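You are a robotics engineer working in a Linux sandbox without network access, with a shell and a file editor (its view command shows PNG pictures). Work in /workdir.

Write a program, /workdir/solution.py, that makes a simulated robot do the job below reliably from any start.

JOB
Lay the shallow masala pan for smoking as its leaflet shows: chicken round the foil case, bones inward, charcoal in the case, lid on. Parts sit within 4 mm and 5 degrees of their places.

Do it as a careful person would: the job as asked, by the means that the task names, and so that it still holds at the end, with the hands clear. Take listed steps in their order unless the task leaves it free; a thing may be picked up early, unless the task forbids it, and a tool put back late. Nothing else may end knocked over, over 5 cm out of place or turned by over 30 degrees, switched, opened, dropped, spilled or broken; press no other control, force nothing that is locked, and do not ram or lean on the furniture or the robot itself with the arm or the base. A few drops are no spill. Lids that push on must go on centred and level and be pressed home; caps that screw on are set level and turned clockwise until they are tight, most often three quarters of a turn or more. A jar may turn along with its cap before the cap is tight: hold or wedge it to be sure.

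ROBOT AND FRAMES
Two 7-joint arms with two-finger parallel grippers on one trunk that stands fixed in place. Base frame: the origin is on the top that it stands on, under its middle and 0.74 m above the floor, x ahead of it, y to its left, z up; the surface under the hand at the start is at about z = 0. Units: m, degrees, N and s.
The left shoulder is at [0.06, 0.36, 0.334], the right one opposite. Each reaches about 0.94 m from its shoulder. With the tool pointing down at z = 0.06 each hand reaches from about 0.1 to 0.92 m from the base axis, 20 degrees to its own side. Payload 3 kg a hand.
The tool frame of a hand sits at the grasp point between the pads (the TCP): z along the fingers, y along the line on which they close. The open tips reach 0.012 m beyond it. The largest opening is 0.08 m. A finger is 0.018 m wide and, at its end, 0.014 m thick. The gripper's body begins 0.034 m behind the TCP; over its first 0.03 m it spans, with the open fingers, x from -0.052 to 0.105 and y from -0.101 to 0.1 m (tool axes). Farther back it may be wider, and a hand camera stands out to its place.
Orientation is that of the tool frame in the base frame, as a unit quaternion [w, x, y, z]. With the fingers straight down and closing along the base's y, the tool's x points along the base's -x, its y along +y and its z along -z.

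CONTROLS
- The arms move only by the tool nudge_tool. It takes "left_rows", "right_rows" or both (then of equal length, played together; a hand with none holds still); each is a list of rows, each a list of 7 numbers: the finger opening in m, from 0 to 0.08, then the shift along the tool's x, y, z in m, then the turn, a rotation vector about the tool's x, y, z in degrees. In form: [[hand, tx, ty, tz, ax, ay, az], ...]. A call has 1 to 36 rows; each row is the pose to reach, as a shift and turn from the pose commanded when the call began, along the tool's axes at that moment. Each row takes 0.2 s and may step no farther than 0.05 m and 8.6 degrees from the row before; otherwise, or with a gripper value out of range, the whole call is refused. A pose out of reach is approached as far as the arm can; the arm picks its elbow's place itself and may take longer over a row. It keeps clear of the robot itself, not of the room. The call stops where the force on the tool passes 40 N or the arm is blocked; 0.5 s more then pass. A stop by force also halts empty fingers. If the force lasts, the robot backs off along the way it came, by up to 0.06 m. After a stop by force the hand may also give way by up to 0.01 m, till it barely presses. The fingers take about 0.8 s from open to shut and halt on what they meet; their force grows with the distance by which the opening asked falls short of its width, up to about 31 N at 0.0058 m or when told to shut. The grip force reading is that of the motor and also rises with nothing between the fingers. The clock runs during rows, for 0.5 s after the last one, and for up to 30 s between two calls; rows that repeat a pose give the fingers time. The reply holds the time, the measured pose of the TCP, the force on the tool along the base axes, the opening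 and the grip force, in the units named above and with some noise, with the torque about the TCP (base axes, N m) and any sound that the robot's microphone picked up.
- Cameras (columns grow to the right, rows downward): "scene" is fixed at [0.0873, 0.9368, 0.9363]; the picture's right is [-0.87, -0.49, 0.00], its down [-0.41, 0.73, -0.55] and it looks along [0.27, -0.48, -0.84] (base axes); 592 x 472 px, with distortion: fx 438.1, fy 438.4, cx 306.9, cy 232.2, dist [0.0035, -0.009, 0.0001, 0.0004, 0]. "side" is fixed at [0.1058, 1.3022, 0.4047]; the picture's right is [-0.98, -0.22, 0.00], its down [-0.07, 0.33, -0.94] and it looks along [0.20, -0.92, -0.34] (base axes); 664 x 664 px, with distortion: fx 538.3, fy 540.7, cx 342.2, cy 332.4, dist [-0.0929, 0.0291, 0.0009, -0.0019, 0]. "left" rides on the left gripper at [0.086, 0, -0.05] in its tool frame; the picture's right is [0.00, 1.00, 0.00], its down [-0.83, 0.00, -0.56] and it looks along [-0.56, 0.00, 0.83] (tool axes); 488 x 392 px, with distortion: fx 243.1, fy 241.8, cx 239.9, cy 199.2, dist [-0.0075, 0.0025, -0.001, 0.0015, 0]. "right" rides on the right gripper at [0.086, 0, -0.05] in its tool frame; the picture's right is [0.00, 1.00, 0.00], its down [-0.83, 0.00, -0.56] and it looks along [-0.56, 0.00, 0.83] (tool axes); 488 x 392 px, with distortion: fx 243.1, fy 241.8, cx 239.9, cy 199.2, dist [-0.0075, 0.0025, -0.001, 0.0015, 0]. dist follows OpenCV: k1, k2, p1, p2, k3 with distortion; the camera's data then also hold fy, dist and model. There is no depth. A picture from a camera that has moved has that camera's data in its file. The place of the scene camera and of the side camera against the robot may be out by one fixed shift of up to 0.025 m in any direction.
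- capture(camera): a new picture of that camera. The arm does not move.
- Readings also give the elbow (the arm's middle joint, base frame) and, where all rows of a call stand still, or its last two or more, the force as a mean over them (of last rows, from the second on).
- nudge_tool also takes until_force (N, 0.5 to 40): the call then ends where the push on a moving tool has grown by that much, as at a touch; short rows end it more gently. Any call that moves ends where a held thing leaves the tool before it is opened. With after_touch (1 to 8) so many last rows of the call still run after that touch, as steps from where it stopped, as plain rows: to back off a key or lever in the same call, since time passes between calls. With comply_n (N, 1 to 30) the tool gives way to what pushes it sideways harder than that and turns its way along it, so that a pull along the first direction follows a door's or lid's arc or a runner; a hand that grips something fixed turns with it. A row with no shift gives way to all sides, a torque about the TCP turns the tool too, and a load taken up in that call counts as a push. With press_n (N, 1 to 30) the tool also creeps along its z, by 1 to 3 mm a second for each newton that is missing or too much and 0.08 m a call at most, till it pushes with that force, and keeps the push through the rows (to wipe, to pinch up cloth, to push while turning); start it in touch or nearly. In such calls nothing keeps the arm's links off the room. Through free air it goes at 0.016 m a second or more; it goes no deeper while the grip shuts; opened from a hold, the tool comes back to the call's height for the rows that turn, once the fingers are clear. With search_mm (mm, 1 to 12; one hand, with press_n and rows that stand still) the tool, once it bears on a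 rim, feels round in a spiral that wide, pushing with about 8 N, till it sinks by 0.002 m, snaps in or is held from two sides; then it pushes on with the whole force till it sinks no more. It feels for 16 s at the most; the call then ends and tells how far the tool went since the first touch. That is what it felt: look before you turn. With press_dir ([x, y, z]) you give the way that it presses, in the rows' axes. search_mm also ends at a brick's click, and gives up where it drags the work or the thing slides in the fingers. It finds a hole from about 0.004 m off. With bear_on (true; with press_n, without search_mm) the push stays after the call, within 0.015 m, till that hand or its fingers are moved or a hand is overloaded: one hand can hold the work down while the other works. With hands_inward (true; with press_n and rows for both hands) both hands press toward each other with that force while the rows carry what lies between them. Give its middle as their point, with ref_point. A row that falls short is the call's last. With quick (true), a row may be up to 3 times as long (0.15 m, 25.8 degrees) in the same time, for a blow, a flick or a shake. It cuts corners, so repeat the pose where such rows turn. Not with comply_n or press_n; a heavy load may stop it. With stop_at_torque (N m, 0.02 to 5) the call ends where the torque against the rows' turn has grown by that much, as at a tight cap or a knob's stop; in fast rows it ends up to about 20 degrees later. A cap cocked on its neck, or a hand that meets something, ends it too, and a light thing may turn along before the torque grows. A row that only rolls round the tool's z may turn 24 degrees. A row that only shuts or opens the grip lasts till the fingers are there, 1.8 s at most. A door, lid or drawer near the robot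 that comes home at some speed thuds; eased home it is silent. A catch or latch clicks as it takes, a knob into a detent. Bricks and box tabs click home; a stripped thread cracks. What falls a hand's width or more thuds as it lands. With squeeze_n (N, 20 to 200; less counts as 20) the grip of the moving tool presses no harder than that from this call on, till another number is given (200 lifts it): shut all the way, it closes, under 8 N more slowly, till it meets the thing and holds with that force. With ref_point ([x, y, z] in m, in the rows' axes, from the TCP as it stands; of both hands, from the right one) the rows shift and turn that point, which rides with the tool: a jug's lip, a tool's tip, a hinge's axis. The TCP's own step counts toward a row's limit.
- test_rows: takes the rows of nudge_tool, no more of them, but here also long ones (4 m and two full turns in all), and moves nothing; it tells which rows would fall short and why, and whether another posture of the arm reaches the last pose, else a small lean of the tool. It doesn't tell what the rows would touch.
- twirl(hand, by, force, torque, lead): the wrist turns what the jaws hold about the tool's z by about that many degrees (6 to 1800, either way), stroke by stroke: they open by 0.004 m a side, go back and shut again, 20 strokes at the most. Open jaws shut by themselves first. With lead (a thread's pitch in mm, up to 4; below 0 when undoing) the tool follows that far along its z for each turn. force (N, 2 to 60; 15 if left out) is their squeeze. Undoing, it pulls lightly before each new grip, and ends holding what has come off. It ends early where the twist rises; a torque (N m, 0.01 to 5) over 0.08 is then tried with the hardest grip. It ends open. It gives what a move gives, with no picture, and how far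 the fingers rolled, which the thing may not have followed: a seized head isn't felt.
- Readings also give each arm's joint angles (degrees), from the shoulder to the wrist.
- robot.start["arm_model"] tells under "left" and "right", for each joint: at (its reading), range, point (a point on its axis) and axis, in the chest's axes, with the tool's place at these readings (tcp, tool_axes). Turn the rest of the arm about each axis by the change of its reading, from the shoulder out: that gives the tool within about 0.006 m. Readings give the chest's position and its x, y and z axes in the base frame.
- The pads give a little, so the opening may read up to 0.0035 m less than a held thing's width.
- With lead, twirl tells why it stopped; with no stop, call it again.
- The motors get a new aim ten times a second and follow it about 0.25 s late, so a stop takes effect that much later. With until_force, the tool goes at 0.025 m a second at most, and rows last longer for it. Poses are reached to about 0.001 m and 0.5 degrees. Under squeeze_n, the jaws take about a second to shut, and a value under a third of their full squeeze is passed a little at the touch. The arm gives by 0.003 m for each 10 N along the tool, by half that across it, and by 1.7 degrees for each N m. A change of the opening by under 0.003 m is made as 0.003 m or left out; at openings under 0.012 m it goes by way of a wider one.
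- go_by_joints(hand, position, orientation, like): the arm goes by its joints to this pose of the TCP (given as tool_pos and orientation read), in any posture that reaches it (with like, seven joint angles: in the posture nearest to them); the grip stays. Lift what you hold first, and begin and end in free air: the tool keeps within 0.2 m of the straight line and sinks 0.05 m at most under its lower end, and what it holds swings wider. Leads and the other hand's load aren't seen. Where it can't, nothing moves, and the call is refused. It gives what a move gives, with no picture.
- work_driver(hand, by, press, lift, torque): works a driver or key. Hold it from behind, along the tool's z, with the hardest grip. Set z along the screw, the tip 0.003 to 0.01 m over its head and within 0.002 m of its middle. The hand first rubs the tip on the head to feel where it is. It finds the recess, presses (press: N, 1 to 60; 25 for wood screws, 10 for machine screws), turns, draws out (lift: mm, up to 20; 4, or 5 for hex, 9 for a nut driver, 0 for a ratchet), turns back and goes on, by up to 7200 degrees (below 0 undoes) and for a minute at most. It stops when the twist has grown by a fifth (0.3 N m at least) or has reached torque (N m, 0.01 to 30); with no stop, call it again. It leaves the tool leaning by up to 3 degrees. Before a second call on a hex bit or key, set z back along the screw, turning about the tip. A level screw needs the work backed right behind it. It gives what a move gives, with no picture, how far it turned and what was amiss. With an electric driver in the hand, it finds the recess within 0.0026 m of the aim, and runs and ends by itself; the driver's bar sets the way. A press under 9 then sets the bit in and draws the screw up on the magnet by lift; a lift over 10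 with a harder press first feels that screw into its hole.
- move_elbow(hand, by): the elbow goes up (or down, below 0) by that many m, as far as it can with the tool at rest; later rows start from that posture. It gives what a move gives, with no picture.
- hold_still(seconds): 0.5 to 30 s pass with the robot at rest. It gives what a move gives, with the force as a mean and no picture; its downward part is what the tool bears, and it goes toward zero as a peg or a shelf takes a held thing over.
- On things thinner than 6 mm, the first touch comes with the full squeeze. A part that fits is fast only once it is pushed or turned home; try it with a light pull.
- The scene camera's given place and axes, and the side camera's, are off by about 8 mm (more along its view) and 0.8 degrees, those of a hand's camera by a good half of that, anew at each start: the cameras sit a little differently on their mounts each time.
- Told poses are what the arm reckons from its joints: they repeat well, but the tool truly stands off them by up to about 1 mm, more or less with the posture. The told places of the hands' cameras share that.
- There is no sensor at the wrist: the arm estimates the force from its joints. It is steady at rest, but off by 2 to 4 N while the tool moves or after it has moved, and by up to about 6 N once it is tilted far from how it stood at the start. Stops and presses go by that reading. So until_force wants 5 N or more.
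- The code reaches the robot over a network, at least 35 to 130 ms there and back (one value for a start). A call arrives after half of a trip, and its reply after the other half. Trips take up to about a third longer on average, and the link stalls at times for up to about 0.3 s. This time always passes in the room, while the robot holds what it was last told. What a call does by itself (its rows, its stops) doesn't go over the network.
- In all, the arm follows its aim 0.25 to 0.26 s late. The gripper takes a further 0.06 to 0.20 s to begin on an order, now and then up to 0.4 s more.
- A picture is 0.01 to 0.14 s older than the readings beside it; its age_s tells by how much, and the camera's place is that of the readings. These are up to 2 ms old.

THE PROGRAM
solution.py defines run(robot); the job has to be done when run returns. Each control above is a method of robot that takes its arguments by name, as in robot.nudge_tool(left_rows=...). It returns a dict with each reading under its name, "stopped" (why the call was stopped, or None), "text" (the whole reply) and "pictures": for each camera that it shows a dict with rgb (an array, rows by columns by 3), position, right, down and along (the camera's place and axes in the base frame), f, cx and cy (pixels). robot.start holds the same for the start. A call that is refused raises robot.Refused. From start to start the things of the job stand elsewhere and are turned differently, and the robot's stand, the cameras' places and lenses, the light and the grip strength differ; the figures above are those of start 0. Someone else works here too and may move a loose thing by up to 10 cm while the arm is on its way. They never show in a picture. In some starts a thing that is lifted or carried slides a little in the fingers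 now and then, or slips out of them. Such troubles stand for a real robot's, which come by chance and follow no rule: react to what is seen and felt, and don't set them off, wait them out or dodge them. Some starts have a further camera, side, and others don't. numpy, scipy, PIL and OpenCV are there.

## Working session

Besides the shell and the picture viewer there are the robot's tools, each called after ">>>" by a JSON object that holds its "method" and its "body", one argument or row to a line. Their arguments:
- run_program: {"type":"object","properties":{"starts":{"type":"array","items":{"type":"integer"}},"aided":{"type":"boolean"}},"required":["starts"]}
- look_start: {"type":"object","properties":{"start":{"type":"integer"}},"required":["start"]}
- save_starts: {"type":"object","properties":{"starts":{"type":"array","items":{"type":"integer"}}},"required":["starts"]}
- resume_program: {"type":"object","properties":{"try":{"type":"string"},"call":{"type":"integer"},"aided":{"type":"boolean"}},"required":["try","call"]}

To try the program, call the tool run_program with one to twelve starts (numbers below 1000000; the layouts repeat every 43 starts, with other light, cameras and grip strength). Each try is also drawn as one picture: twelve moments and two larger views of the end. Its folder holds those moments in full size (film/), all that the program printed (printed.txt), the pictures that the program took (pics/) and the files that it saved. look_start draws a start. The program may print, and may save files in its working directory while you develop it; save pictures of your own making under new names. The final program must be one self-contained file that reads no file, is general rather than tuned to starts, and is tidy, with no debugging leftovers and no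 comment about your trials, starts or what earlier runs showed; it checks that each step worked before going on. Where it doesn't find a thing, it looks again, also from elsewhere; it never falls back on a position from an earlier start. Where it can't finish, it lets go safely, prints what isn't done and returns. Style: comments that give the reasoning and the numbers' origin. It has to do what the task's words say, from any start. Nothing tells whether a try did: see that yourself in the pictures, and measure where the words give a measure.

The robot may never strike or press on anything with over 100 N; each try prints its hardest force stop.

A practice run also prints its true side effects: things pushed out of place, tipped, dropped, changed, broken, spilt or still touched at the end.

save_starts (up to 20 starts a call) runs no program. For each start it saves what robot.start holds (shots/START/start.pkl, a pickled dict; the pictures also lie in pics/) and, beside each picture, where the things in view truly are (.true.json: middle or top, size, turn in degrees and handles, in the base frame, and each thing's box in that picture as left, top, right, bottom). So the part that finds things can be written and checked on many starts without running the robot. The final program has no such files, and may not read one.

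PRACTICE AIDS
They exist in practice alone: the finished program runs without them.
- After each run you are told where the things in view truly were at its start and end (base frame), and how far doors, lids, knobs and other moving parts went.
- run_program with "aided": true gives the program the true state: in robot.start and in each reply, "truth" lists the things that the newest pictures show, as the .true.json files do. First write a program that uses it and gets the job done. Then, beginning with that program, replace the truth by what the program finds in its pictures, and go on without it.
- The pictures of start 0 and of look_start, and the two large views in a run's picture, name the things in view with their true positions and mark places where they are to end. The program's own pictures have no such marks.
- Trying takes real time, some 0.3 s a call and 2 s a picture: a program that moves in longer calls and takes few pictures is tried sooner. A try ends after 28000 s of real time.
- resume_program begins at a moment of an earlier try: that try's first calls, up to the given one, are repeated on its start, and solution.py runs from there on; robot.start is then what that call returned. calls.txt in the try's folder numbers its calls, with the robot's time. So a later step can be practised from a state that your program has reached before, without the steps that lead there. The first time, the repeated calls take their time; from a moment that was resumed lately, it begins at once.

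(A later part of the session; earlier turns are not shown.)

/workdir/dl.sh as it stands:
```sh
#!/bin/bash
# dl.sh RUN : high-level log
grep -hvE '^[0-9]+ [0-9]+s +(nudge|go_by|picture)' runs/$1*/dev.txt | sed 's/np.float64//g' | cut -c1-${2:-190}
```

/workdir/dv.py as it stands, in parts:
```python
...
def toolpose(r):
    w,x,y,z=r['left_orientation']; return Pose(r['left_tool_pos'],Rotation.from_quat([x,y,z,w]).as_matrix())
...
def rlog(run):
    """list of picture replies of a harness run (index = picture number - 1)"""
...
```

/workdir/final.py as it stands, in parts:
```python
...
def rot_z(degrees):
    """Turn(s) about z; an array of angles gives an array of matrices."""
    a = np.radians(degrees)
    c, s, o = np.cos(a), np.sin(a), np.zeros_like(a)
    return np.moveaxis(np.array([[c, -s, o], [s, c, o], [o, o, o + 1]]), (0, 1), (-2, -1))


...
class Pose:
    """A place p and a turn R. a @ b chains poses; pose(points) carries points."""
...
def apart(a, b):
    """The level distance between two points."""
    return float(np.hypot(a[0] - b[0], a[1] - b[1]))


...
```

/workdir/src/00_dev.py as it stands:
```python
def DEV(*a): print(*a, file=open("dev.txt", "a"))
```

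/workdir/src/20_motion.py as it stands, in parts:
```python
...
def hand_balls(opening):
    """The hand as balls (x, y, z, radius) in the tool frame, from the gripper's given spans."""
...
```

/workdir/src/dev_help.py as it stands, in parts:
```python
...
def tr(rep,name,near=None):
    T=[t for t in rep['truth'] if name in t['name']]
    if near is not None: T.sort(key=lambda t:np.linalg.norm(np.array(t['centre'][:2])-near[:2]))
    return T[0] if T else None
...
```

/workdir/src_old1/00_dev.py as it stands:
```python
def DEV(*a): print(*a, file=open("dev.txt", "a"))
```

>>> {"method": "run_program", "body": {
  "starts": [11,3],
  "aided": true
}}

```text
start 11: the program ran to its end; ended at 1811 s after 1488 calls; force stops 0; side effects: none; picture: runs/028_start11/film.png
truly, at the start (base frame, m): shallow masala pan middle [0.3, 0.464, 0.038], turned -1.0 degrees; marinated drumstick middle [0.263, 0.807, 0.019], turned -8.0 degrees; marinated drumstick middle [0.259, 0.739, 0.019], turned -8.0 degrees; marinated thigh chunk middle [0.253, 0.671, 0.02], turned -8.0 degrees; marinated drumstick middle [0.361, 0.8, 0.019], turned -4.0 degrees; marinated drumstick middle [0.356, 0.732, 0.019], turned -4.0 degrees; marinated thigh chunk middle [0.351, 0.664, 0.02], turned -4.0 degrees; marinated drumstick middle [0.459, 0.793, 0.019], turned 0.0 degrees; marinated drumstick middle [0.454, 0.725, 0.019], turned 0.0 degrees; marinated thigh chunk middle [0.449, 0.657, 0.02], turned 0.0 degrees; pleated foil case middle [0.556, 0.354, 0.015], turned 68.0 degrees; charcoal chunk middle [0.659, 0.229, 0.012], turned 151.0 degrees; domed pan lid middle [0.249, 0.154, 0.029], turned 163.0 degrees; green tikka cube middle [0.446, -0.055, 0.026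], turned -83.0 degrees; orange tikka cube middle [0.378, -0.055, 0.026], turned -97.0 degrees; green tikka cube middle [0.446, -0.125, 0.026], turned -97.0 degrees
truly, at the end (base frame, m): shallow masala pan middle [0.302, 0.463, 0.038], turned -1.0 degrees; marinated drumstick middle [0.374, 0.474, 0.023], turned 8.0 degrees; marinated drumstick middle [0.353, 0.517, 0.023], turned 50.0 degrees; marinated thigh chunk middle [0.299, 0.544, 0.024], turned 85.0 degrees; marinated drumstick middle [0.256, 0.523, 0.023], turned 131.0 degrees; marinated drumstick middle [0.228, 0.478, 0.023], turned 171.0 degrees; marinated thigh chunk middle [0.229, 0.423, 0.024], turned -150.0 degrees; marinated drumstick middle [0.273, 0.394, 0.023], turned -112.0 degrees; marinated drumstick middle [0.324, 0.392, 0.023], turned -71.0 degrees; marinated thigh chunk middle [0.372, 0.421, 0.024], turned -29.0 degrees; pleated foil case middle [0.302, 0.465, 0.023], turned 157.0 degrees; charcoal chunk middle [0.301, 0.462, 0.028], turned -4.0 degrees; domed pan lid middle [0.249, 0.154, 0.029], turned 163.0 degrees; steel chicken tray middle [0.355, 0.731, 0.006], turned -94.0 degrees; smoking leaflet middle [0.629, 0.65, 0.133], turned -90.0 degrees; three-armed handle middle [0.337, -0.66, 0.016], turned -90.0 degrees
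truly, parts that move: light switch rocker turns from -7 (shut) to 7 (open) degrees: 7 at the start, 7 to 7 on the way, 7 at the end
drumstick: there is no way to take hold of it
drumstick: the hand was held up
drumstick: the hand was held up
solution.py:1274: RuntimeWarning: invalid value encountered in scalar floor_divide
  grips = sorted(grips, key=lambda grip: self.cost(thing, grip, thing.pose) // 60)
drumstick: there is no way to take hold of it
drumstick: the hand was held up
drumstick: the hand was held up
drumstick: the hand was held up
drumstick: there is no way to take hold of it
drumstick: the hand was held up
chunk: there is no way to take hold of it
drumstick: there is no way to take hold of it
drumstick: there is no way to take hold of it
drumstick: there is no way to take hold of it
drumstick: there is no way to take hold of it
drumstick: there is no way to take hold of it
drumstick: there is no way to take hold of it
drumstick: there is no way to take hold of it
drumstick: there is no way to take hold of it
drumstick: there is no way to take hold of it
drumstick: there is no way to take hold of it
Not done: the drumstick is not in its place

start 3: the program ran to its end; ended at 730 s after 617 calls; force stops 1, the hardest at 40 N; side effects: none; picture: runs/028_start3/film.png
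truly, at the start (base frame, m): shallow masala pan middle [0.337, 0.447, 0.038], turned -3.0 degrees; marinated drumstick middle [0.199, 0.806, 0.019], turned 1.0 degrees; marinated drumstick middle [0.205, 0.738, 0.019], turned 1.0 degrees; marinated thigh chunk middle [0.21, 0.671, 0.02], turned 1.0 degrees; marinated drumstick middle [0.296, 0.815, 0.019], turned 5.0 degrees; marinated drumstick middle [0.302, 0.747, 0.019], turned 5.0 degrees; marinated thigh chunk middle [0.307, 0.679, 0.02], turned 5.0 degrees; marinated drumstick middle [0.394, 0.823, 0.019], turned 9.0 degrees; marinated drumstick middle [0.4, 0.755, 0.019], turned 9.0 degrees; marinated thigh chunk middle [0.405, 0.687, 0.02], turned 9.0 degrees; pleated foil case middle [0.52, 0.174, 0.015], turned 23.0 degrees; charcoal chunk middle [0.399, 0.226, 0.012], turned -118.0 degrees; domed pan lid middle [0.215, 0.14, 0.029], turned -178.0 degrees; green tikka cube middle [0.446, -0.055, 0.026], turned -83.0 degrees; orange tikka cube middle [0.378, -0.055, 0.026], turned -97.0 degrees; green tikka cube middle [0.446, -0.125, 0.026], turned -97.0 degrees
truly, at the end (base frame, m): shallow masala pan middle [0.34, 0.449, 0.038], turned -3.0 degrees; marinated drumstick middle [0.414, 0.459, 0.023], turned 6.0 degrees; marinated drumstick middle [0.39, 0.504, 0.023], turned 47.0 degrees; marinated thigh chunk middle [0.41, 0.406, 0.024], turned -31.0 degrees; marinated drumstick middle [0.294, 0.509, 0.023], turned 127.0 degrees; marinated drumstick middle [0.268, 0.466, 0.023], turned 167.0 degrees; marinated thigh chunk middle [0.343, 0.532, 0.024], turned 90.0 degrees; marinated drumstick middle [0.311, 0.381, 0.023], turned -112.0 degrees; marinated drumstick middle [0.362, 0.378, 0.023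], turned -74.0 degrees; marinated thigh chunk middle [0.267, 0.41, 0.024], turned -151.0 degrees; pleated foil case middle [0.341, 0.451, 0.023], turned 20.0 degrees; charcoal chunk middle [0.399, 0.226, 0.012], turned -118.0 degrees; domed pan lid middle [0.215, 0.14, 0.029], turned -178.0 degrees; orange tikka cube middle [0.379, -0.195, 0.026], turned -83.0 degrees; paneer cube middle [0.311, -0.195, 0.022], turned -83.0 degrees; orange tikka cube middle [0.379, -0.125, 0.026], turned -90.0 degrees
truly, parts that move: light switch rocker turns from -7 (shut) to 7 (open) degrees: 7 at the start, 7 to 7 on the way, 7 at the end
chunk: the hand was held up
chunk: something is in the way
Not done: the drumstick is nowhere to be seen
```

```bash
cd /workdir && ./dl.sh 028_start11 170 | grep -vE "spot|confirm|FIND" | sed 's/ (true z.*//' | sed -n '1,135p'
```

```text
70 106s SURVEYED mount [-3.9  0.3 -1.2] [-0.24 -0.15 -0.21] pan [0.2988 0.4643 0.    ] yaw -1.0 tilt 0 ERR -1.2 0.3 yaw 0.0
70 106s LAY foil case
70 106s  TAKE foil case [0.555 0.354 0.   ] yaw 135 lean 20 width 0.062 cost 3
77 122s   see foil case [1.08] [0.5551 0.3542 0.    ] yaw 0.0 tilt 0 ERR -0.9 0.2 yaw 0.0
79 123s   see foil case [0.98] [0.5549 0.3546 0.    ] yaw 0.0 tilt 0 ERR -1.1 0.6 yaw 0.0
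83 128s   see foil case [0.9] [0.5542 0.3545 0.    ] yaw 0.0 tilt 0 ERR -1.8 0.5 yaw 0.0
84 129s  SET foil case pan [0.    0.    0.008] 90
90 136s   check pan True 1.58 [ 1.  -0.4  0. ] [0.2988 0.4643 0.    ] yaw -1.0 tilt 0 ERR -1.2 0.3 yaw 0.0
97 143s   see foil case [1.15] [0.2987 0.4652 0.008 ] yaw 89.0 tilt 0 ERR -1.3 -0.8 yaw 0.0
97 143s  LAID foil case seen [0.8 0.2 0. ] [0. 0. 0.] TRUE [ 2.  0. 15.] yaw 0 tilt 0
97 143s LAY drumstick
97 143s  TAKE drumstick [0.263 0.806 0.02 ] yaw -8 lean 35 width 0.030 cost 5
103 151s   see drumstick [1.17] [0.2637 0.8071 0.0195] yaw -8.2 tilt 0 ERR 0.7 0.1 yaw -0.2
105 153s   see drumstick [1.16] [0.2641 0.8069 0.0195] yaw -8.3 tilt 0 ERR 1.1 -0.1 yaw -0.3
109 158s   see drumstick [0.86] [0.2651 0.8085 0.0195] yaw -5.9 tilt 0 ERR 2.1 0.5 yaw 1.1
110 160s  SET drumstick pan [0.075 0.013 0.024] 10
120 171s   check pan True 2.14 [0.7 0.6 0. ] [0.2988 0.4643 0.    ] yaw -1.0 tilt 0 ERR -1.2 0.3 yaw 0.0
127 178s   see drumstick [1.03] [0.3722 0.4751 0.0235] yaw 7.4 tilt 0 ERR 0.2 0.1 yaw -0.6
127 178s  LAID drumstick seen [-1.6 -0.9  0. ] [ 0.   0.  -1.6] TRUE [-3.  -1.4 -0.5] yaw -1 tilt 0
127 178s LAY drumstick
127 178s  TAKE drumstick [0.36  0.799 0.02 ] yaw -4 lean 35 width 0.030 cost 4
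137 190s   see drumstick [1.16] [0.3615 0.8001 0.0195] yaw -4.3 tilt 0 ERR 0.5 0.1 yaw -0.3
139 191s   see drumstick [1.11] [0.3621 0.8    0.0195] yaw -4.4 tilt 0 ERR 1.1 0.0 yaw -0.4
143 196s   see drumstick [0.85] [0.3622 0.8012 0.0195] yaw -3.5 tilt 0 ERR 1.2 0.2 yaw 0.5
144 197s  SET drumstick pan [-0.049  0.058  0.024] 130
151 204s   check pan True 1.87 [0.1 0.6 0. ] [0.2988 0.4643 0.    ] yaw -1.0 tilt 0 ERR -1.2 -0.7 yaw 0.0
158 212s   see drumstick [0.95] [0.2532 0.5254 0.0235] yaw 130.6 tilt 0 ERR -0.8 0.4 yaw -0.4
158 212s  LAID drumstick seen [ 0.4 -3.   0. ] [0.  0.  1.6] TRUE [-0.1 -2.  -0.5] yaw 2 tilt 0
158 212s   !! advance there is no way to take hold of it match 0.95
168 222s LAY drumstick
168 222s  TAKE drumstick [0.457 0.792 0.02 ] yaw -0 lean 35 width 0.030 cost 4
175 229s   see drumstick [1.04] [0.4594 0.793  0.0195] yaw -0.7 tilt 0 ERR 0.4 0.0 yaw -0.7
177 231s   see drumstick [1.12] [0.4601 0.7934 0.0195] yaw -0.4 tilt 0 ERR 1.1 0.4 yaw -0.4
181 236s   see drumstick [0.9] [0.4596 0.7948 0.0195] yaw 1.5 tilt 0 ERR 0.6 0.8 yaw 0.5
182 237s  SET drumstick pan [-0.026 -0.071  0.024] -110
188 243s   check pan True 1.82 [ 0.3 -0.5  0. ] [0.2994 0.4646 0.    ] yaw -1.2 tilt 0 ERR -0.6 -0.4 yaw -0.2
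195 251s   see drumstick [1.03] [0.2704 0.3953 0.0235] yaw -112.1 tilt 0 ERR -0.6 -0.7 yaw -0.1
195 251s  LAID drumstick seen [-0.6 -1.9  0. ] [ 0.   0.  -0.8] TRUE [-0.9 -2.3 -0.5] yaw -1 tilt 0
195 251s LAY drumstick
195 251s  TAKE drumstick [0.258 0.739 0.02 ] yaw -8 lean 35 width 0.030 cost 10
201 257s   see drumstick [1.13] [0.259  0.7393 0.0195] yaw -8.4 tilt 0 ERR -0.0 0.3 yaw -0.4
203 258s   see drumstick [1.13] [0.2594 0.739  0.0195] yaw -8.5 tilt 0 ERR 0.4 -0.0 yaw -0.5
207 263s   see drumstick [0.74] [0.2604 0.7402 0.0195] yaw -6.2 tilt 0 ERR 2.4 1.2 yaw 1.8
208 265s  SET drumstick pan [0.049 0.058 0.024] 50
218 276s   check pan True 2.09 [0. 1. 0.] [0.2994 0.4646 0.    ] yaw -1.2 tilt 0 ERR -0.6 -0.4 yaw -0.2
225 283s   see drumstick [0.9] [0.351  0.5198 0.0235] yaw 48.8 tilt 0 ERR 0.0 0.8 yaw -1.2
225 283s  LAID drumstick seen [-0.1 -2.4  0. ] [0.  0.  0.1] TRUE [-1.5 -3.1 -0.5] yaw 1 tilt 0
225 283s  TAKE drumstick [0.351 0.52  0.024] yaw 49 lean 35 width 0.030 cost 124
229 285s   see drumstick [0.94] [0.3505 0.5196 0.0235] yaw 49.2 tilt 0 ERR -0.5 0.6 yaw -0.8
231 287s   see drumstick [1.0] [0.351  0.5201 0.0235] yaw 48.8 tilt 0 ERR 0.0 1.1 yaw -1.2
233 290s   !! take the hand was held up match 1.00
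233 290s   !! advance the hand was held up match 1.00
307 385s  TAKE drumstick [0.35  0.519 0.024] yaw 50 lean 35 width 0.030 cost 326
316 395s   see drumstick [0.87] [0.3513 0.5197 0.0235] yaw 49.6 tilt 0 ERR -0.7 0.7 yaw -0.4
318 396s   see drumstick [0.98] [0.3512 0.5198 0.0235] yaw 50.0 tilt 0 ERR -0.8 0.8 yaw -0.0
320 400s   !! take the hand was held up match 0.98
320 400s   !! advance the hand was held up match 0.98
389 487s LAY drumstick
389 487s  TAKE drumstick [0.355 0.732 0.02 ] yaw -4 lean 35 width 0.030 cost 7
396 495s   see drumstick [1.07] [0.3571 0.7322 0.0195] yaw -4.7 tilt 0 ERR 1.1 0.2 yaw -0.7
398 496s   see drumstick [1.09] [0.3568 0.7322 0.0195] yaw -4.5 tilt 0 ERR 0.8 0.2 yaw -0.5
402 501s   see drumstick [0.85] [0.3574 0.7335 0.0195] yaw -3.2 tilt 0 ERR 1.4 0.5 yaw 0.8
403 503s  SET drumstick pan [-0.075  0.013  0.024] 170
411 512s   check pan True 1.89 [0.2 0.2 0. ] [0.2997 0.4639 0.    ] yaw -1.2 tilt 0 ERR -1.3 -1.1 yaw -0.2
418 521s   see drumstick [0.98] [0.2256 0.4802 0.0235] yaw 170.2 tilt 0 ERR -1.4 0.2 yaw 0.2
418 521s  LAID drumstick seen [ 0.1 -1.5  0. ] [0.  0.  1.4] TRUE [-0.2 -0.6 -0.5] yaw 1 tilt 0
418 521s LAY drumstick
418 521s  TAKE drumstick [0.452 0.725 0.02 ] yaw 1 lean 35 width 0.030 cost 5
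426 529s   see drumstick [1.07] [0.4549 0.7253 0.0195] yaw -0.9 tilt 0 ERR 0.9 0.3 yaw -0.9
428 531s   see drumstick [1.13] [0.4554 0.7252 0.0195] yaw -0.9 tilt 0 ERR 1.4 0.2 yaw -0.9
432 535s   see drumstick [0.87] [0.4552 0.7267 0.0195] yaw 0.4 tilt 0 ERR 1.2 0.7 yaw 0.4
433 537s  SET drumstick pan [ 0.026 -0.071  0.024] -70
439 542s   check pan True 2.08 [1.2 0.3 0. ] [0.2997 0.4639 0.    ] yaw -1.2 tilt 0 ERR -1.3 -1.1 yaw -0.2
446 550s   see drumstick [0.94] [0.3229 0.3926 0.0235] yaw -71.2 tilt 0 ERR -0.1 -0.4 yaw -0.2
446 550s  LAID drumstick seen [-0.7 -1.   0. ] [0. 0. 0.] TRUE [-1.1 -1.4 -0.5] yaw 0 tilt 0
446 550s LAY chunk
446 550s  TAKE chunk [0.253 0.672 0.02 ] yaw -8 lean 36 width 0.037 cost 26
453 557s   see chunk [1.44] [0.2534 0.6716 0.0201] yaw -9.1 tilt 0 ERR 0.4 0.6 yaw -1.1
455 558s   see chunk [1.17] [0.2537 0.6713 0.0201] yaw -8.9 tilt 0 ERR 0.7 0.3 yaw -0.9
459 563s   see chunk [0.71] [0.2549 0.6709 0.0201] yaw -8.2 tilt 0 ERR 1.9 -0.1 yaw -0.2
460 565s  SET chunk pan [0.    0.084 0.024] 90
471 578s   check pan True 2.19 [0.  1.2 0. ] [0.2997 0.4639 0.    ] yaw -1.2 tilt 0 ERR -0.3 -0.1 yaw -0.2
478 585s   see chunk [0.99] [0.3017 0.5469 0.0241] yaw 86.4 tilt 0 ERR -0.3 0.9 yaw -2.6
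478 585s  LAID chunk seen [-1.  -0.2  0. ] [ 0.   0.  -2.3] TRUE [-2.  -0.6 -0.1] yaw 0 tilt 0
478 585s LAY chunk
478 585s  TAKE chunk [0.35  0.665 0.02 ] yaw 86 lean 0 width 0.047 cost 8
486 594s   see chunk [1.15] [0.3507 0.6648 0.0201] yaw -3.1 tilt 0 ERR -0.3 0.8 yaw 0.9
488 596s   see chunk [1.05] [0.3507 0.6648 0.0201] yaw -3.2 tilt 0 ERR -0.3 0.8 yaw 0.8
492 601s   see chunk [0.72] [0.35   0.6648 0.0201] yaw -6.9 tilt 0 ERR -1.0 0.8 yaw -2.9
493 602s  SET chunk tray [0.    0.055 0.02 ] 0
497 604s   check tray True 1.36 [ 0.4 -0.3  0. ] [0.3556 0.7311 0.    ] yaw -4.3 tilt 0 ERR 0.6 0.1 yaw 89.7
504 611s   see chunk [1.06] [0.3598 0.7855 0.0201] yaw -1.7 tilt 0 ERR -0.2 0.5 yaw 0.3
504 611s  STAGED chunk seen [ 0.1 -0.4  0. ] [0.  0.  2.6]
504 611s  TAKE chunk [0.36  0.786 0.02 ] yaw -2 lean 36 width 0.037 cost 5
514 623s   see chunk [1.41] [0.3603 0.7852 0.0201] yaw -2.5 tilt 0 ERR 0.3 0.2 yaw -0.5
516 624s   see chunk [1.2] [0.3606 0.785  0.0201] yaw -2.3 tilt 0 ERR 0.6 0.0 yaw -0.3
520 629s   see chunk [0.89] [0.3619 0.7844 0.0201] yaw -2.7 tilt 0 ERR 1.9 -0.6 yaw -0.7
521 631s  SET chunk pan [-0.073 -0.042  0.024] -150
526 635s   check pan True 1.97 [ 0.5 -0.5  0. ] [0.2997 0.4639 0.    ] yaw -1.2 tilt 0 ERR -0.3 -0.1 yaw -0.2
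533 642s   see chunk [1.12] [0.2272 0.4234 0.0241] yaw -150.0 tilt 0 ERR -0.8 -1.6 yaw -0.0
533 642s  LAID chunk seen [-0.9  0.6  0. ] [0.  0.  1.2] TRUE [-2.1 -0.8 -0.1] yaw 1 tilt 0
533 642s LAY chunk
533 642s  TAKE chunk [0.448 0.657 0.02 ] yaw 90 lean 0 width 0.047 cost 5
541 651s   see chunk [1.17] [0.4487 0.6582 0.0201] yaw 0.5 tilt 0 ERR -0.3 1.2 yaw 0.5
543 652s   see chunk [1.03] [0.4487 0.6582 0.0201] yaw 0.2 tilt 0 ERR -0.3 1.2 yaw 0.2
547 657s   see chunk [0.77] [0.4498 0.6583 0.0201] yaw 3.9 tilt 0 ERR 0.8 1.3 yaw 3.9
548 659s  SET chunk tray [0.    0.055 0.02 ] 0
552 661s   check tray True 1.36 [ 0.1 -0.1  0. ] [0.3556 0.7311 0.    ] yaw -4.3 tilt 0 ERR 0.6 0.1 yaw 89.7
559 668s   see chunk [1.08] [0.3591 0.7866 0.0201] yaw -7.8 tilt 0 ERR 0.1 0.6 yaw 1.2
559 668s  STAGED chunk seen [-0.6  0.6  0. ] [ 0.   0.  -3.5]
559 668s  TAKE chunk [0.359 0.787 0.02 ] yaw -8 lean 36 width 0.037 cost 5
570 680s   see chunk [1.48] [0.3596 0.7861 0.0201] yaw -8.7 tilt 0 ERR 0.6 0.1 yaw 0.3
572 682s   see chunk [1.24] [0.3599 0.7862 0.0201] yaw -9.0 tilt 0 ERR 0.9 0.2 yaw 0.0
576 687s   see chunk [0.9] [0.3613 0.7855 0.0201] yaw -11.1 tilt 0 ERR 2.3 -1.5 yaw -2.1
577 689s  SET chunk pan [ 0.073 -0.042  0.024] -30
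585 697s   check pan True 2.03 [1.3 0.7 0. ] [0.2997 0.4639 0.    ] yaw -1.2 tilt 0 ERR -0.3 -0.1 yaw -0.2
592 704s   see chunk [1.1] [0.3708 0.4226 0.0241] yaw -29.8 tilt 0 ERR 0.8 0.6 yaw -0.8
592 704s  LAID chunk seen [-1.8  1.5  0. ] [0.  0.  1.5] TRUE [-2.4  0.1 -0.1] yaw 2 tilt 0
592 704s  TAKE chunk [0.371 0.423 0.024] yaw -30 lean 36 width 0.037 cost 61
596 707s   see chunk [1.19] [0.3705 0.4222 0.0241] yaw -31.9 tilt 0 ERR 0.5 0.2 yaw -2.9
598 708s   see chunk [1.17] [0.3709 0.4226 0.0241] yaw -29.5 tilt 0 ERR 0.9 0.6 yaw -0.5
602 713s   see chunk [0.74] [0.372  0.4213 0.0241] yaw -32.2 tilt 0 ERR 1.0 -0.7 yaw -2.2
603 714s  SET chunk pan [ 0.073 -0.042  0.024] -30
606 715s   check pan True 2.06 [1.4 0.5 0. ] [0.2997 0.4639 0.    ] yaw -1.2 tilt 0 ERR -0.3 -0.1 yaw -0.2
613 722s   see chunk [1.11] [0.3716 0.4223 0.0241] yaw -28.9 tilt 0 ERR 0.6 0.3 yaw 0.1
613 722s  LAID chunk seen [-0.9  1.7  0. ] [0.  0.  2.3] TRUE [-2.9  0.9 -0.1] yaw 2 tilt 0
613 722s INSPECT
625 736s   check pan True 1.96 [ 0.5 -1.1  0. ] [0.2997 0.4639 0.    ] yaw -1.2 tilt 0 ERR -1.3 0.9 yaw -0.2
625 736s   see foil case [1.45] [0.2996 0.4646 0.008 ] yaw 88.8 tilt 0 ERR -1.4 -0.4 yaw 0.0
625 736s   see drumstick [0.81] [0.3722 0.4737 0.0235] yaw 8.4 tilt 0 ERR -0.8 -0.3 yaw 0.4
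625 736s   see drumstick [0.7] [0.2538 0.5239 0.0235] yaw 130.9 tilt 0 ERR -1.2 0.9 yaw -0.1
625 736s   see drumstick [0.98] [0.2707 0.3945 0.0235] yaw -112.2 tilt 0 ERR -1.3 -0.5 yaw -0.2
625 736s   see drumstick [0.84] [0.3516 0.5178 0.0235] yaw 50.0 tilt 0 ERR -0.4 -0.2 yaw 0.0
625 736s   see drumstick [0.84] [0.2256 0.4793 0.0235] yaw 170.2 tilt 0 ERR -1.4 0.3 yaw 0.2
625 736s   see drumstick [0.84] [0.3221 0.3917 0.0235] yaw -69.9 tilt 0 ERR -0.9 -0.3 yaw 1.1
```

```bash
cd /workdir && f=runs/028_start11/dev.txt; sed 's/np.float64//g' $f | awk '$1>=218 && $1<=236' | cut -c1-200; ./dl.sh 028_start11 170 | awk '$1>=233 && $1<=307' | sed 's/ (true z.*//'; echo; grep -E "until_force" $f | awk '$1<700' | sed -E 's/\[[-0-9, ]{20,}\] //' | cut -c1-150
```

```text
218 276s    picture 44 set_down
218 276s   check pan True 2.09 [0. 1. 0.] [0.2994 0.4646 0.    ] yaw -1.2 tilt 0 ERR -0.6 -0.4 yaw -0.2 (true z 0.0380 tilt 0)
219 278s       nudge [0.3514, 0.5211, 0.033] [106, -17, -140, 161, -151, 33, -22] [-0.1, 1.7, -0.3] 0.0304   
220 279s       nudge [0.3514, 0.5209, 0.0257] [106, -20, -141, 160, -152, 35, -23] [-0.4, 1.9, -0.8] 0.0304  {'until_force': 7} 
221 280s       nudge [0.3514, 0.5209, 0.0256] [106, -20, -141, 160, -152, 35, -23] [-0.5, 1.9, -0.6] 0.0383   
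222 282s       nudge [0.3491, 0.5191, 0.0651] [103, -8, -135, 162, -150, 25, -19] [-0.3, 3.1, 0.6] 0.0383   
223 282s    picture 45 set_down
224 283s       nudge [0.3477, 0.5179, 0.1258] [104, 11, -132, 162, -154, 8, -6] [0.2, 1.9, 0.7] 0.0383   
225 283s    picture 46 set_down
225 283s   see drumstick [0.9] [0.351  0.5198 0.0235] yaw 48.8 tilt 0 ERR 0.0 0.8 yaw -1.2 (true z 0.0230 tilt 0)
225 283s  LAID drumstick seen [-0.1 -2.4  0. ] [0.  0.  0.1] TRUE [-1.5 -3.1 -0.5] yaw 1 tilt 0
225 283s  TAKE drumstick [0.351 0.52  0.024] yaw 49 lean 35 width 0.030 cost 124
226 284s       nudge [0.3479, 0.518, 0.1257] [104, 11, -132, 162, -154, 8, -6] [0.3, 2.1, 0.8] 0.0383   
228 285s       nudge [0.3486, 0.5182, 0.1251] [102, 11, -130, 162, -150, 9, -9] [0.4, 2.2, 1.1] 0.0383   
229 285s    picture 47 take
229 285s   see drumstick [0.94] [0.3505 0.5196 0.0235] yaw 49.2 tilt 0 ERR -0.5 0.6 yaw -0.8 (true z 0.0230 tilt 0)
230 287s       nudge [0.3503, 0.5197, 0.0649] [99, -9, -131, 162, -146, 27, -21] [-0.5, 1.0, 0.5] 0.0383   
231 287s    picture 48 take
231 287s   see drumstick [1.0] [0.351  0.5201 0.0235] yaw 48.8 tilt 0 ERR 0.0 1.1 yaw -1.2 (true z 0.0230 tilt 0)
232 288s       nudge [0.3512, 0.5204, 0.0652] [99, -9, -131, 162, -146, 27, -22] [0.1, 1.6, 0.8] 0.0383   
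233 290s       nudge [0.3519, 0.5209, 0.0343] [99, -19, -134, 161, -148, 35, -25] [-0.3, 1.3, 0.5] 0.0383 STOPPED stopped in row 9 (left hand): the force on the tool changed by as much as was asked; t
233 290s   !! take the hand was held up match 1.00
233 290s   !! advance the hand was held up match 1.00
234 292s       nudge [0.3523, 0.5206, 0.1299] [99, 12, -126, 161, -150, 7, -7] [-0.1, 3.2, 0.6] 0.0383   
234 292s  FIND drumstick
234 292s  FIND pan
235 293s       go_by [0.3999, 0.5695, 0.1798] [97, 20, -122, 160, -118, 19, -11] [-1.1, 1.9, 0.9] 0.0383   
236 295s       go_by [0.3907, 0.6133, 0.2354] [101, 27, -125, 160, -82, 32, -20] [-1.8, -0.2, 1.6] 0.0383   
233 290s   !! take the hand was held up match 1.00
233 290s   !! advance the hand was held up match 1.00
234 292s  FIND drumstick
234 292s  FIND pan
241 300s   confirm pan True [2.31, 1.3] [0.3   0.464 0.   ] yaw -1.0 tilt 0 ERR -0.0 -1.0 yaw 0.0
248 309s   confirm drumstick False [0.36, 0.32] [0.4519 0.4874 0.0235] yaw -34.5 tilt 0 ERR 78.9 13.4 yaw -42.5
251 312s   confirm drumstick False [0.25, 0.64] [0.3505 0.5197 0.0235] yaw 50.2 tilt 0 ERR -1.5 0.7 yaw 0.2
278 348s   confirm drumstick False [0.42, 0.76] [0.3501 0.518  0.0265] yaw 49.3 tilt 0 ERR -1.9 -1.0 yaw -0.7
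281 351s   confirm drumstick False [0.59, 0.42] [0.467  0.4554 0.0265] yaw -88.6 tilt 0 ERR 94.0 -18.6 yaw -96.6
289 361s   confirm drumstick False [0.3, 0.38] [0.4418 0.485  0.0155] yaw -86.3 tilt 0 ERR 68.8 11.0 yaw -94.3
299 375s   confirm drumstick False [0.25, 0.39] [0.3676 0.376  0.0155] yaw 33.1 tilt 0 ERR -5.4 -98.0 yaw 25.1
307 385s   confirm drumstick True [0.51, 0.82] [0.3504 0.5191 0.0235] yaw 50.0 tilt 0 ERR -1.6 0.1 yaw -0.0
307 385s  TAKE drumstick [0.35  0.519 0.024] yaw 50 lean 35 width 0.030 cost 326

81 126s       nudge [0.5559, 0.3533, 0.0255] [-1.0, 0.3, 1.4] 0.0759  {'until_force': 9} 
92 140s       nudge [0.3001, 0.4665, 0.0341] [-0.5, -0.5, 0.0] 0.062  {'until_force': 7} 
107 156s       nudge [0.2656, 0.8073, 0.0221] [1.5, 1.5, 0.1] 0.0429  {'until_force': 9} 
122 174s       nudge [0.3743, 0.4754, 0.0263] [0.7, -0.2, 1.9] 0.0307  {'until_force': 7} 
141 194s       nudge [0.3636, 0.8001, 0.0216] [-0.9, 2.5, 0.7] 0.0436  {'until_force': 9} 
153 208s       nudge [0.2521, 0.5253, 0.0254] [-1.3, -0.7, 0.9] 0.0304  {'until_force': 7} 
179 234s       nudge [0.4618, 0.7936, 0.0216] [0.5, 2.4, -0.5] 0.0442  {'until_force': 9} 
190 247s       nudge [0.2698, 0.393, 0.0255] [-1.1, -0.1, 2.1] 0.0307 STOPPED stopped in row 5 (left hand): the force on the tool changed by as much a
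205 262s       nudge [0.2611, 0.7386, 0.0217] [0.2, 1.3, 1.2] 0.0436  {'until_force': 9} 
220 279s       nudge [0.3514, 0.5209, 0.0257] [-0.4, 1.9, -0.8] 0.0304  {'until_force': 7} 
233 290s       nudge [0.3519, 0.5209, 0.0343] [-0.3, 1.3, 0.5] 0.0383 STOPPED stopped in row 9 (left hand): the force on the tool changed by as much a
320 400s       nudge [0.3514, 0.5204, 0.0349] [0.6, 1.3, -0.2] 0.0383 STOPPED stopped in row 9 (left hand): the force on the tool changed by as much a
400 499s       nudge [0.3582, 0.7326, 0.0217] [1.0, 1.4, 0.0] 0.0446  {'until_force': 9} 
413 517s       nudge [0.2248, 0.4794, 0.0254] [-1.5, 0.6, 1.9] 0.03 STOPPED stopped in row 4 (left hand): the force on the tool changed by as much as 
430 534s       nudge [0.4569, 0.7259, 0.0209] [0.6, 2.1, 0.9] 0.0442  {'until_force': 9} 
441 546s       nudge [0.3242, 0.3899, 0.0255] [0.0, -0.1, 0.5] 0.0307 STOPPED stopped in row 4 (left hand): the force on the tool changed by as much a
457 561s       nudge [0.2476, 0.6716, 0.0245] [0.2, 1.2, 1.2] 0.0505  {'until_force': 9} 
473 581s       nudge [0.3021, 0.5405, 0.0283] [0.2, 0.2, 0.2] 0.037  {'until_force': 7} 
490 599s       nudge [0.3504, 0.6643, 0.0227] [-0.5, 1.5, 0.3] 0.0607  {'until_force': 9} 
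499 607s       nudge [0.3597, 0.7848, 0.0227] [-1.1, 1.4, -0.1] 0.0452  {'until_force': 7} 
518 627s       nudge [0.3549, 0.7851, 0.0256] [0.1, 1.8, 1.0] 0.0505  {'until_force': 9} 
528 638s       nudge [0.2323, 0.427, 0.0297] [-2.1, -0.3, 0.3] 0.037  {'until_force': 7} 
545 655s       nudge [0.4493, 0.6575, 0.022] [-0.1, 1.5, 0.2] 0.0607  {'until_force': 9} 
554 664s       nudge [0.3596, 0.7865, 0.0222] [-0.4, 1.1, 0.0] 0.0452  {'until_force': 7} 
574 685s       nudge [0.354, 0.7869, 0.0252] [1.7, 2.2, 0.5] 0.0508  {'until_force': 9} 
587 700s       nudge [0.365, 0.425, 0.0292] [0.4, 3.3, 0.6] 0.037 STOPPED stopped in row 4 (left hand): the force on the tool changed by as much as wa
600 711s       nudge [0.3663, 0.4254, 0.0294] [0.2, 1.4, 1.0] 0.0429  {'until_force': 9} 
608 718s       nudge [0.3652, 0.4248, 0.0296] [0.7, 3.7, 1.9] 0.037  {'until_force': 7} 
```

```bash
cd /workdir && ./dl.sh 028_start3 170 | grep -E "LAID|STAGED|!!|SURV|INSP|check|TAKE" | sed 's/ (true z.*//; s/tilt 0//' | cut -c1-130 | head -60;  f=runs/028_start3/dev.txt; grep -E "STOPPED" $f | sed -E 's/\[[-0-9, ]{20,}\] //' | cut -c1-150
```

```text
64 97s SURVEYED mount [ 1.5 -1.3 -1. ] [-0.25 -0.02  0.16] pan [0.3367 0.4473 0.    ] yaw -2.9  ERR -0.3 0.3 yaw 0.1
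64 97s  TAKE foil case [0.521 0.174 0.   ] yaw 180 lean 20 width 0.062 cost 3
84 127s   check pan True 1.64 [ 0.2 -0.2  0. ] [0.3367 0.4473 0.    ] yaw -2.9  ERR -0.3 0.3 yaw 0.1
91 134s  LAID foil case seen [-2.4  0.4  0. ] [0. 0. 0.] TRUE [-1.1  0.9 15. ] yaw 0 
91 134s  TAKE foil case [0.334 0.448 0.008] yaw 177 lean 20 width 0.062 cost 13
105 147s   check pan True 1.64 [ 0.3 -0.4  0. ] [0.3367 0.4473 0.    ] yaw -2.9  ERR -0.3 0.3 yaw 0.1
112 153s  LAID foil case seen [-0.6  1.6  0. ] [0. 0. 0.] TRUE [ 0.9  2.  15. ] yaw 0 
112 153s  TAKE drumstick [0.198 0.806 0.02 ] yaw 1 lean 35 width 0.030 cost 6
134 178s   check pan True 1.94 [ 0.5 -0.6  0. ] [0.3367 0.4473 0.    ] yaw -2.9  ERR -0.3 0.3 yaw 0.1
141 185s  LAID drumstick seen [-1.3  0.2  0. ] [ 0.   0.  -0.6] TRUE [-1.   0.9 -0.5] yaw -1 
141 185s  TAKE drumstick [0.295 0.815 0.02 ] yaw 5 lean 35 width 0.030 cost 10
162 206s   check pan True 1.73 [0.3 0.5 0. ] [0.3367 0.4473 0.    ] yaw -2.9  ERR -0.3 0.3 yaw 0.1
169 215s  LAID drumstick seen [-0.8  0.5  0. ] [0.  0.  0.5] TRUE [-0.1  0.6 -0.5] yaw 0 
169 215s  TAKE drumstick [0.392 0.824 0.02 ] yaw 10 lean 35 width 0.030 cost 13
191 238s   check pan True 1.79 [-0.8 -0.3  0. ] [0.3367 0.4473 0.    ] yaw -2.9  ERR -0.3 0.3 yaw 0.1
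198 245s  LAID drumstick seen [-1.  -0.4  0. ] [0.  0.  0.3] TRUE [-1.8 -0.1 -0.5] yaw 0 
198 245s  TAKE drumstick [0.204 0.739 0.02 ] yaw 1 lean 35 width 0.030 cost 13
217 263s   check pan True 1.85 [ 0.4 -0.6  0. ] [0.3367 0.4473 0.    ] yaw -2.9  ERR -0.3 0.3 yaw 0.1
224 270s  LAID drumstick seen [-1.3  0.   0. ] [ 0.   0.  -0.2] TRUE [-0.7  0.2 -0.5] yaw 0 
224 270s  TAKE drumstick [0.301 0.747 0.02 ] yaw 5 lean 35 width 0.030 cost 8
245 292s   check pan True 1.84 [-0.1  0.2  0. ] [0.3367 0.4473 0.    ] yaw -2.9  ERR -0.3 0.3 yaw 0.1
252 299s  LAID drumstick seen [-1.8 -0.1  0. ] [0.  0.  0.1] TRUE [-1.7 -0.4 -0.5] yaw -0 
252 299s  TAKE drumstick [0.398 0.757 0.02 ] yaw 10 lean 35 width 0.030 cost 4
274 320s   check pan True 1.92 [-0.4 -0.8  0. ] [0.3367 0.4473 0.    ] yaw -2.9  ERR -0.3 0.3 yaw 0.1
281 328s  LAID drumstick seen [-1.3 -0.9  0. ] [ 0.   0.  -1.8] TRUE [-1.7 -0.7 -0.5] yaw -1 
281 328s  TAKE chunk [0.308 0.68  0.02 ] yaw 5 lean 36 width 0.037 cost 15
308 357s   check pan True 1.90 [ 0.4 -0.4  0. ] [0.3367 0.4473 0.    ] yaw -2.9  ERR -0.3 0.3 yaw 0.1
315 364s  LAID chunk seen [-1.1  2.5  0. ] [ 0.   0.  -0.2] TRUE [-1.   2.3 -0.1] yaw 2 
315 364s  TAKE chunk [0.338 0.53  0.024] yaw 87 lean 36 width 0.037 cost 71
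329 375s   check pan True 1.91 [0.3 0.  0. ] [0.3367 0.4473 0.    ] yaw -2.9  ERR -0.3 0.3 yaw 0.1
330 377s   !! set_down the hand was held up match 1.91
330 377s   !! advance the hand was held up match 1.91
345 395s  TAKE chunk [0.34  0.529 0.024] yaw 90 lean 36 width 0.037 cost 268
362 411s   check pan True 1.90 [ 0.1 -0.4  0. ] [0.3378 0.4479 0.    ] yaw -2.9  ERR -0.2 -0.1 yaw 0.1
364 413s   !! set_down something is in the way match 1.90
364 413s   !! advance something is in the way match 1.90
380 432s  TAKE chunk [0.34  0.53  0.024] yaw 90 lean 36 width 0.037 cost 264
397 450s   check pan True 1.91 [ 0.8 -0.2  0. ] [0.3394 0.4492 0.    ] yaw -2.6  ERR -0.6 0.2 yaw 0.4
404 457s  LAID chunk seen [-0.9  0.1  0. ] [0.  0.  1.7] TRUE [-1.   1.3 -0.1] yaw 3 
404 457s  TAKE chunk [0.405 0.689 0.02 ] yaw 9 lean 36 width 0.037 cost 53
427 483s   check pan True 1.92 [0.1 0.1 0. ] [0.3394 0.4492 0.    ] yaw -2.6  ERR -0.6 0.2 yaw 0.4
434 490s  LAID chunk seen [-0.7  1.7  0. ] [0.  0.  1.2] TRUE [-1.3  1.6 -0.1] yaw 2 
434 490s  TAKE chunk [0.21  0.672 0.02 ] yaw 2 lean 36 width 0.037 cost 60
458 516s   check pan True 1.89 [ 0.5 -1.1  0. ] [0.3394 0.4492 0.    ] yaw -2.6  ERR -0.6 0.2 yaw 0.4
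465 523s  LAID chunk seen [-0.9  0.8  0. ] [ 0.   0.  -0.7] TRUE [-1.9  2.1 -0.1] yaw 2 
465 523s INSPECT
477 537s   check pan True 1.75 [ 0.7 -0.3  0. ] [0.3394 0.4492 0.    ] yaw -2.6  ERR -0.6 0.2 yaw 0.4
477 537s   !! see it is not where it was match 0.59
608 717s   !! confirm there is no view of [ 0.69 -0.13  0.02] match 0.42
617 730s   !! find the drumstick is nowhere to be seen match 0.58
617 730s   !! inspect the drumstick is nowhere to be seen match 0.58
136 181s       nudge [0.4115, 0.4567, 0.0252] [-0.3, 1.1, 0.3] 0.0298 STOPPED stopped in row 4 (left hand): the force on the tool changed by as much a
330 377s       nudge [0.3408, 0.5245, 0.0412] [0.6, -0.1, -3.6] 0.0367 STOPPED stopped in row 5 (left hand): the force on the tool passed its limit at
331 378s       nudge [0.3408, 0.5246, 0.0394] [0.2, 1.4, -3.1] 0.0367 STOPPED stopped in row 2 (left hand): the force on the tool changed by as much a
364 413s       nudge [0.3421, 0.5238, 0.0364] [1.0, 2.0, -2.2] 0.0366 STOPPED stopped in row 1 (left hand): the force on the tool changed by as much a
365 414s       nudge [0.3422, 0.5233, 0.0354] [-0.7, 1.0, -2.8] 0.0366 STOPPED stopped in row 2 (left hand): the force on the tool changed by as much 
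460 519s       nudge [0.4053, 0.4084, 0.0292] [-0.1, -1.1, 2.0] 0.0367 STOPPED stopped in row 4 (left hand): the force on the tool changed by as much 
```

```bash
cd /workdir && ./dl.sh 028_start3 170 | awk '$1>=295 && $1<=404' | grep -E "see|LAID" | sed 's/ (true z//' | cut -c1-150; cat > e23.py <<'E'
from dv import *
import re
for run in ('028_start3','028_start11'):
  L=rlog(run); txt=open(glob.glob(f'runs/{run}/dev.txt')[0]).read().split('\n')
  for r in L[1:]:
    if r['tag']=='set_down' and r['left_grasp_force']>5 and tr(r,'masala') and r['call']<700:
        T=toolpose(r); pan=tr(r,'masala')['centre']
        nxt=[l for l in txt if l.startswith('%d '%(r['call']+1)) or l.startswith('%d '%(r['call']+2))]
        nxt=[l for l in nxt if 'nudge' in l or '!!' in l]
        p=eval(re.search(r'\[[^]]*\]',nxt[1] if 'nudge' in nxt[1] else nxt[0]).group()); T=Pose(p,T.R)
        if apart(T.p,pan)>0.1 or apart(T.p,pan)<0.03: continue
        loc=rot_z(-T.yaw)@(T.p-pan)
        B=hand_balls(0.04); c=T(B[:,:3]); rr=np.hypot(*(c[:,:2]-pan[:2]).T)
        g=np.where(c[:,2]>0.0732,np.hypot(0.12-rr,c[:,2]-0.0732),0.12-rr)-B[:,3]
        print(r['call'],'w',r['left_grip_width'],'r,lat',(loc[:2]*1000).round(1),'z',p[2],'lean %.1f'%np.degrees(np.arcsin(T.R[2,0])),'gap %.1f'%(g.min()*1000),B[g.argmin()].round(3),'STOP' if any('STOP' in l for l in nxt) else '')
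E
python3 e23.py
```

```text
315 364s   see chunk [1.0] [0.3384 0.5301 0.0241] yaw 86.9 tilt 0 ERR -0.6 0.1 yaw -2.1 0.0240 tilt 0)
315 364s  LAID chunk seen [-1.1  2.5  0. ] [ 0.   0.  -0.2] TRUE [-1.   2.3 -0.1] yaw 2 tilt 0
319 367s   see chunk [1.09] [0.339  0.53   0.0241] yaw 87.7 tilt 0 ERR 0.0 -0.0 yaw -1.3 0.0240 tilt 0)
321 368s   see chunk [0.99] [0.3382 0.5301 0.0241] yaw 87.2 tilt 0 ERR -0.8 0.1 yaw -1.8 0.0240 tilt 0)
325 373s   see chunk [0.76] [0.338  0.5311 0.0241] yaw 83.7 tilt 0 ERR 0.0 1.1 yaw -4.3 0.0240 tilt 0)
352 402s   see chunk [1.07] [0.3413 0.5296 0.0241] yaw 89.6 tilt 0 ERR 0.3 0.6 yaw -0.4 0.0240 tilt 0)
354 404s   see chunk [0.99] [0.3406 0.5296 0.0241] yaw 89.0 tilt 0 ERR -0.4 0.6 yaw -1.0 0.0240 tilt 0)
358 408s   see chunk [0.78] [0.3405 0.5309 0.0241] yaw 84.6 tilt 0 ERR 0.5 0.9 yaw -5.4 0.0240 tilt 0)
387 441s   see chunk [1.07] [0.3415 0.5306 0.0241] yaw 90.7 tilt 0 ERR -0.5 -0.4 yaw -1.3 0.0240 tilt 0)
389 442s   see chunk [0.98] [0.341  0.531  0.0241] yaw 90.4 tilt 0 ERR -1.0 0.0 yaw -1.6 0.0240 tilt 0)
393 447s   see chunk [0.82] [0.342  0.5317 0.0241] yaw 89.0 tilt 0 ERR 1.0 0.7 yaw -3.0 0.0240 tilt 0)
404 457s   see chunk [1.01] [0.343  0.5322 0.0241] yaw 89.1 tilt 0 ERR 0.0 0.2 yaw -0.9 0.0240 tilt 0)
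404 457s  LAID chunk seen [-0.9  0.1  0. ] [0.  0.  1.7] TRUE [-1.   1.3 -0.1] yaw 3 tilt 0
134 w 0.0298 r,lat [75.1  1.6] z 0.0252 lean 34.8 gap 3.4 [ 0.    -0.084 -0.054  0.02 ] STOP
162 w 0.0303 r,lat [77.2  1.3] z 0.0252 lean 34.6 gap 3.1 [ 0.    -0.084 -0.054  0.02 ] 
191 w 0.0308 r,lat [77.  -0.6] z 0.0255 lean 35.3 gap 3.6 [ 0.     0.084 -0.054  0.02 ] 
217 w 0.0306 r,lat [77.  0.] z 0.0263 lean 34.8 gap 3.8 [ 0.     0.084 -0.054  0.02 ] 
245 w 0.0304 r,lat [76.5  1.1] z 0.0251 lean 35.1 gap 3.5 [ 0.    -0.084 -0.054  0.02 ] 
274 w 0.0306 r,lat [77.   0.9] z 0.0254 lean 35.3 gap 4.1 [ 0.     0.084 -0.054  0.02 ] 
308 w 0.0367 r,lat [77.6  1.7] z 0.0282 lean 35.3 gap 2.6 [ 0.    -0.084 -0.054  0.02 ] 
329 w 0.0367 r,lat [77.5 -3.7] z 0.0412 lean 35.5 gap 2.2 [ 0.     0.084 -0.054  0.02 ] STOP
362 w 0.0366 r,lat [75.7 -5.6] z 0.0364 lean 35.6 gap 1.0 [ 0.     0.084 -0.054  0.02 ] STOP
397 w 0.0367 r,lat [77.4 -1.1] z 0.0291 lean 35.7 gap 3.2 [ 0.     0.084 -0.054  0.02 ] 
427 w 0.0367 r,lat [77.4  0.8] z 0.0296 lean 35.4 gap 3.7 [ 0.    -0.084 -0.054  0.02 ] 
458 w 0.0367 r,lat [76.9  0.9] z 0.0292 lean 35.5 gap 3.5 [ 0.    -0.084 -0.054  0.02 ] STOP
120 w 0.0307 r,lat [75.1  3.2] z 0.0263 lean 35.0 gap 2.1 [ 0.    -0.084 -0.054  0.02 ] 
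151 w 0.0304 r,lat [77.   0.8] z 0.0254 lean 35.0 gap 3.5 [ 0.    -0.084 -0.054  0.02 ] 
188 w 0.0307 r,lat [78.1  0.6] z 0.0255 lean 34.9 gap 3.5 [ 0.    -0.084 -0.054  0.02 ] STOP
218 w 0.0304 r,lat [75.9  1.1] z 0.0257 lean 34.7 gap 3.5 [ 0.    -0.084 -0.054  0.02 ] 
411 w 0.03 r,lat [77.5  3.1] z 0.0254 lean 35.3 gap 1.4 [ 0.    -0.084 -0.054  0.02 ] STOP
439 w 0.0307 r,lat [78.6 -0.1] z 0.0255 lean 34.9 gap 3.0 [ 0.     0.084 -0.054  0.02 ] STOP
471 w 0.037 r,lat [76.5  0.7] z 0.0283 lean 35.7 gap 4.2 [ 0.    -0.084 -0.054  0.02 ] 
526 w 0.037 r,lat [77.2 -0.3] z 0.0297 lean 35.8 gap 3.8 [ 0.     0.084 -0.054  0.02 ] 
585 w 0.037 r,lat [75.7 -3.1] z 0.0292 lean 35.2 gap 2.3 [ 0.     0.084 -0.054  0.02 ] STOP
606 w 0.037 r,lat [76.  -2.3] z 0.0296 lean 35.9 gap 1.8 [ 0.     0.084 -0.054  0.02 ] 
```

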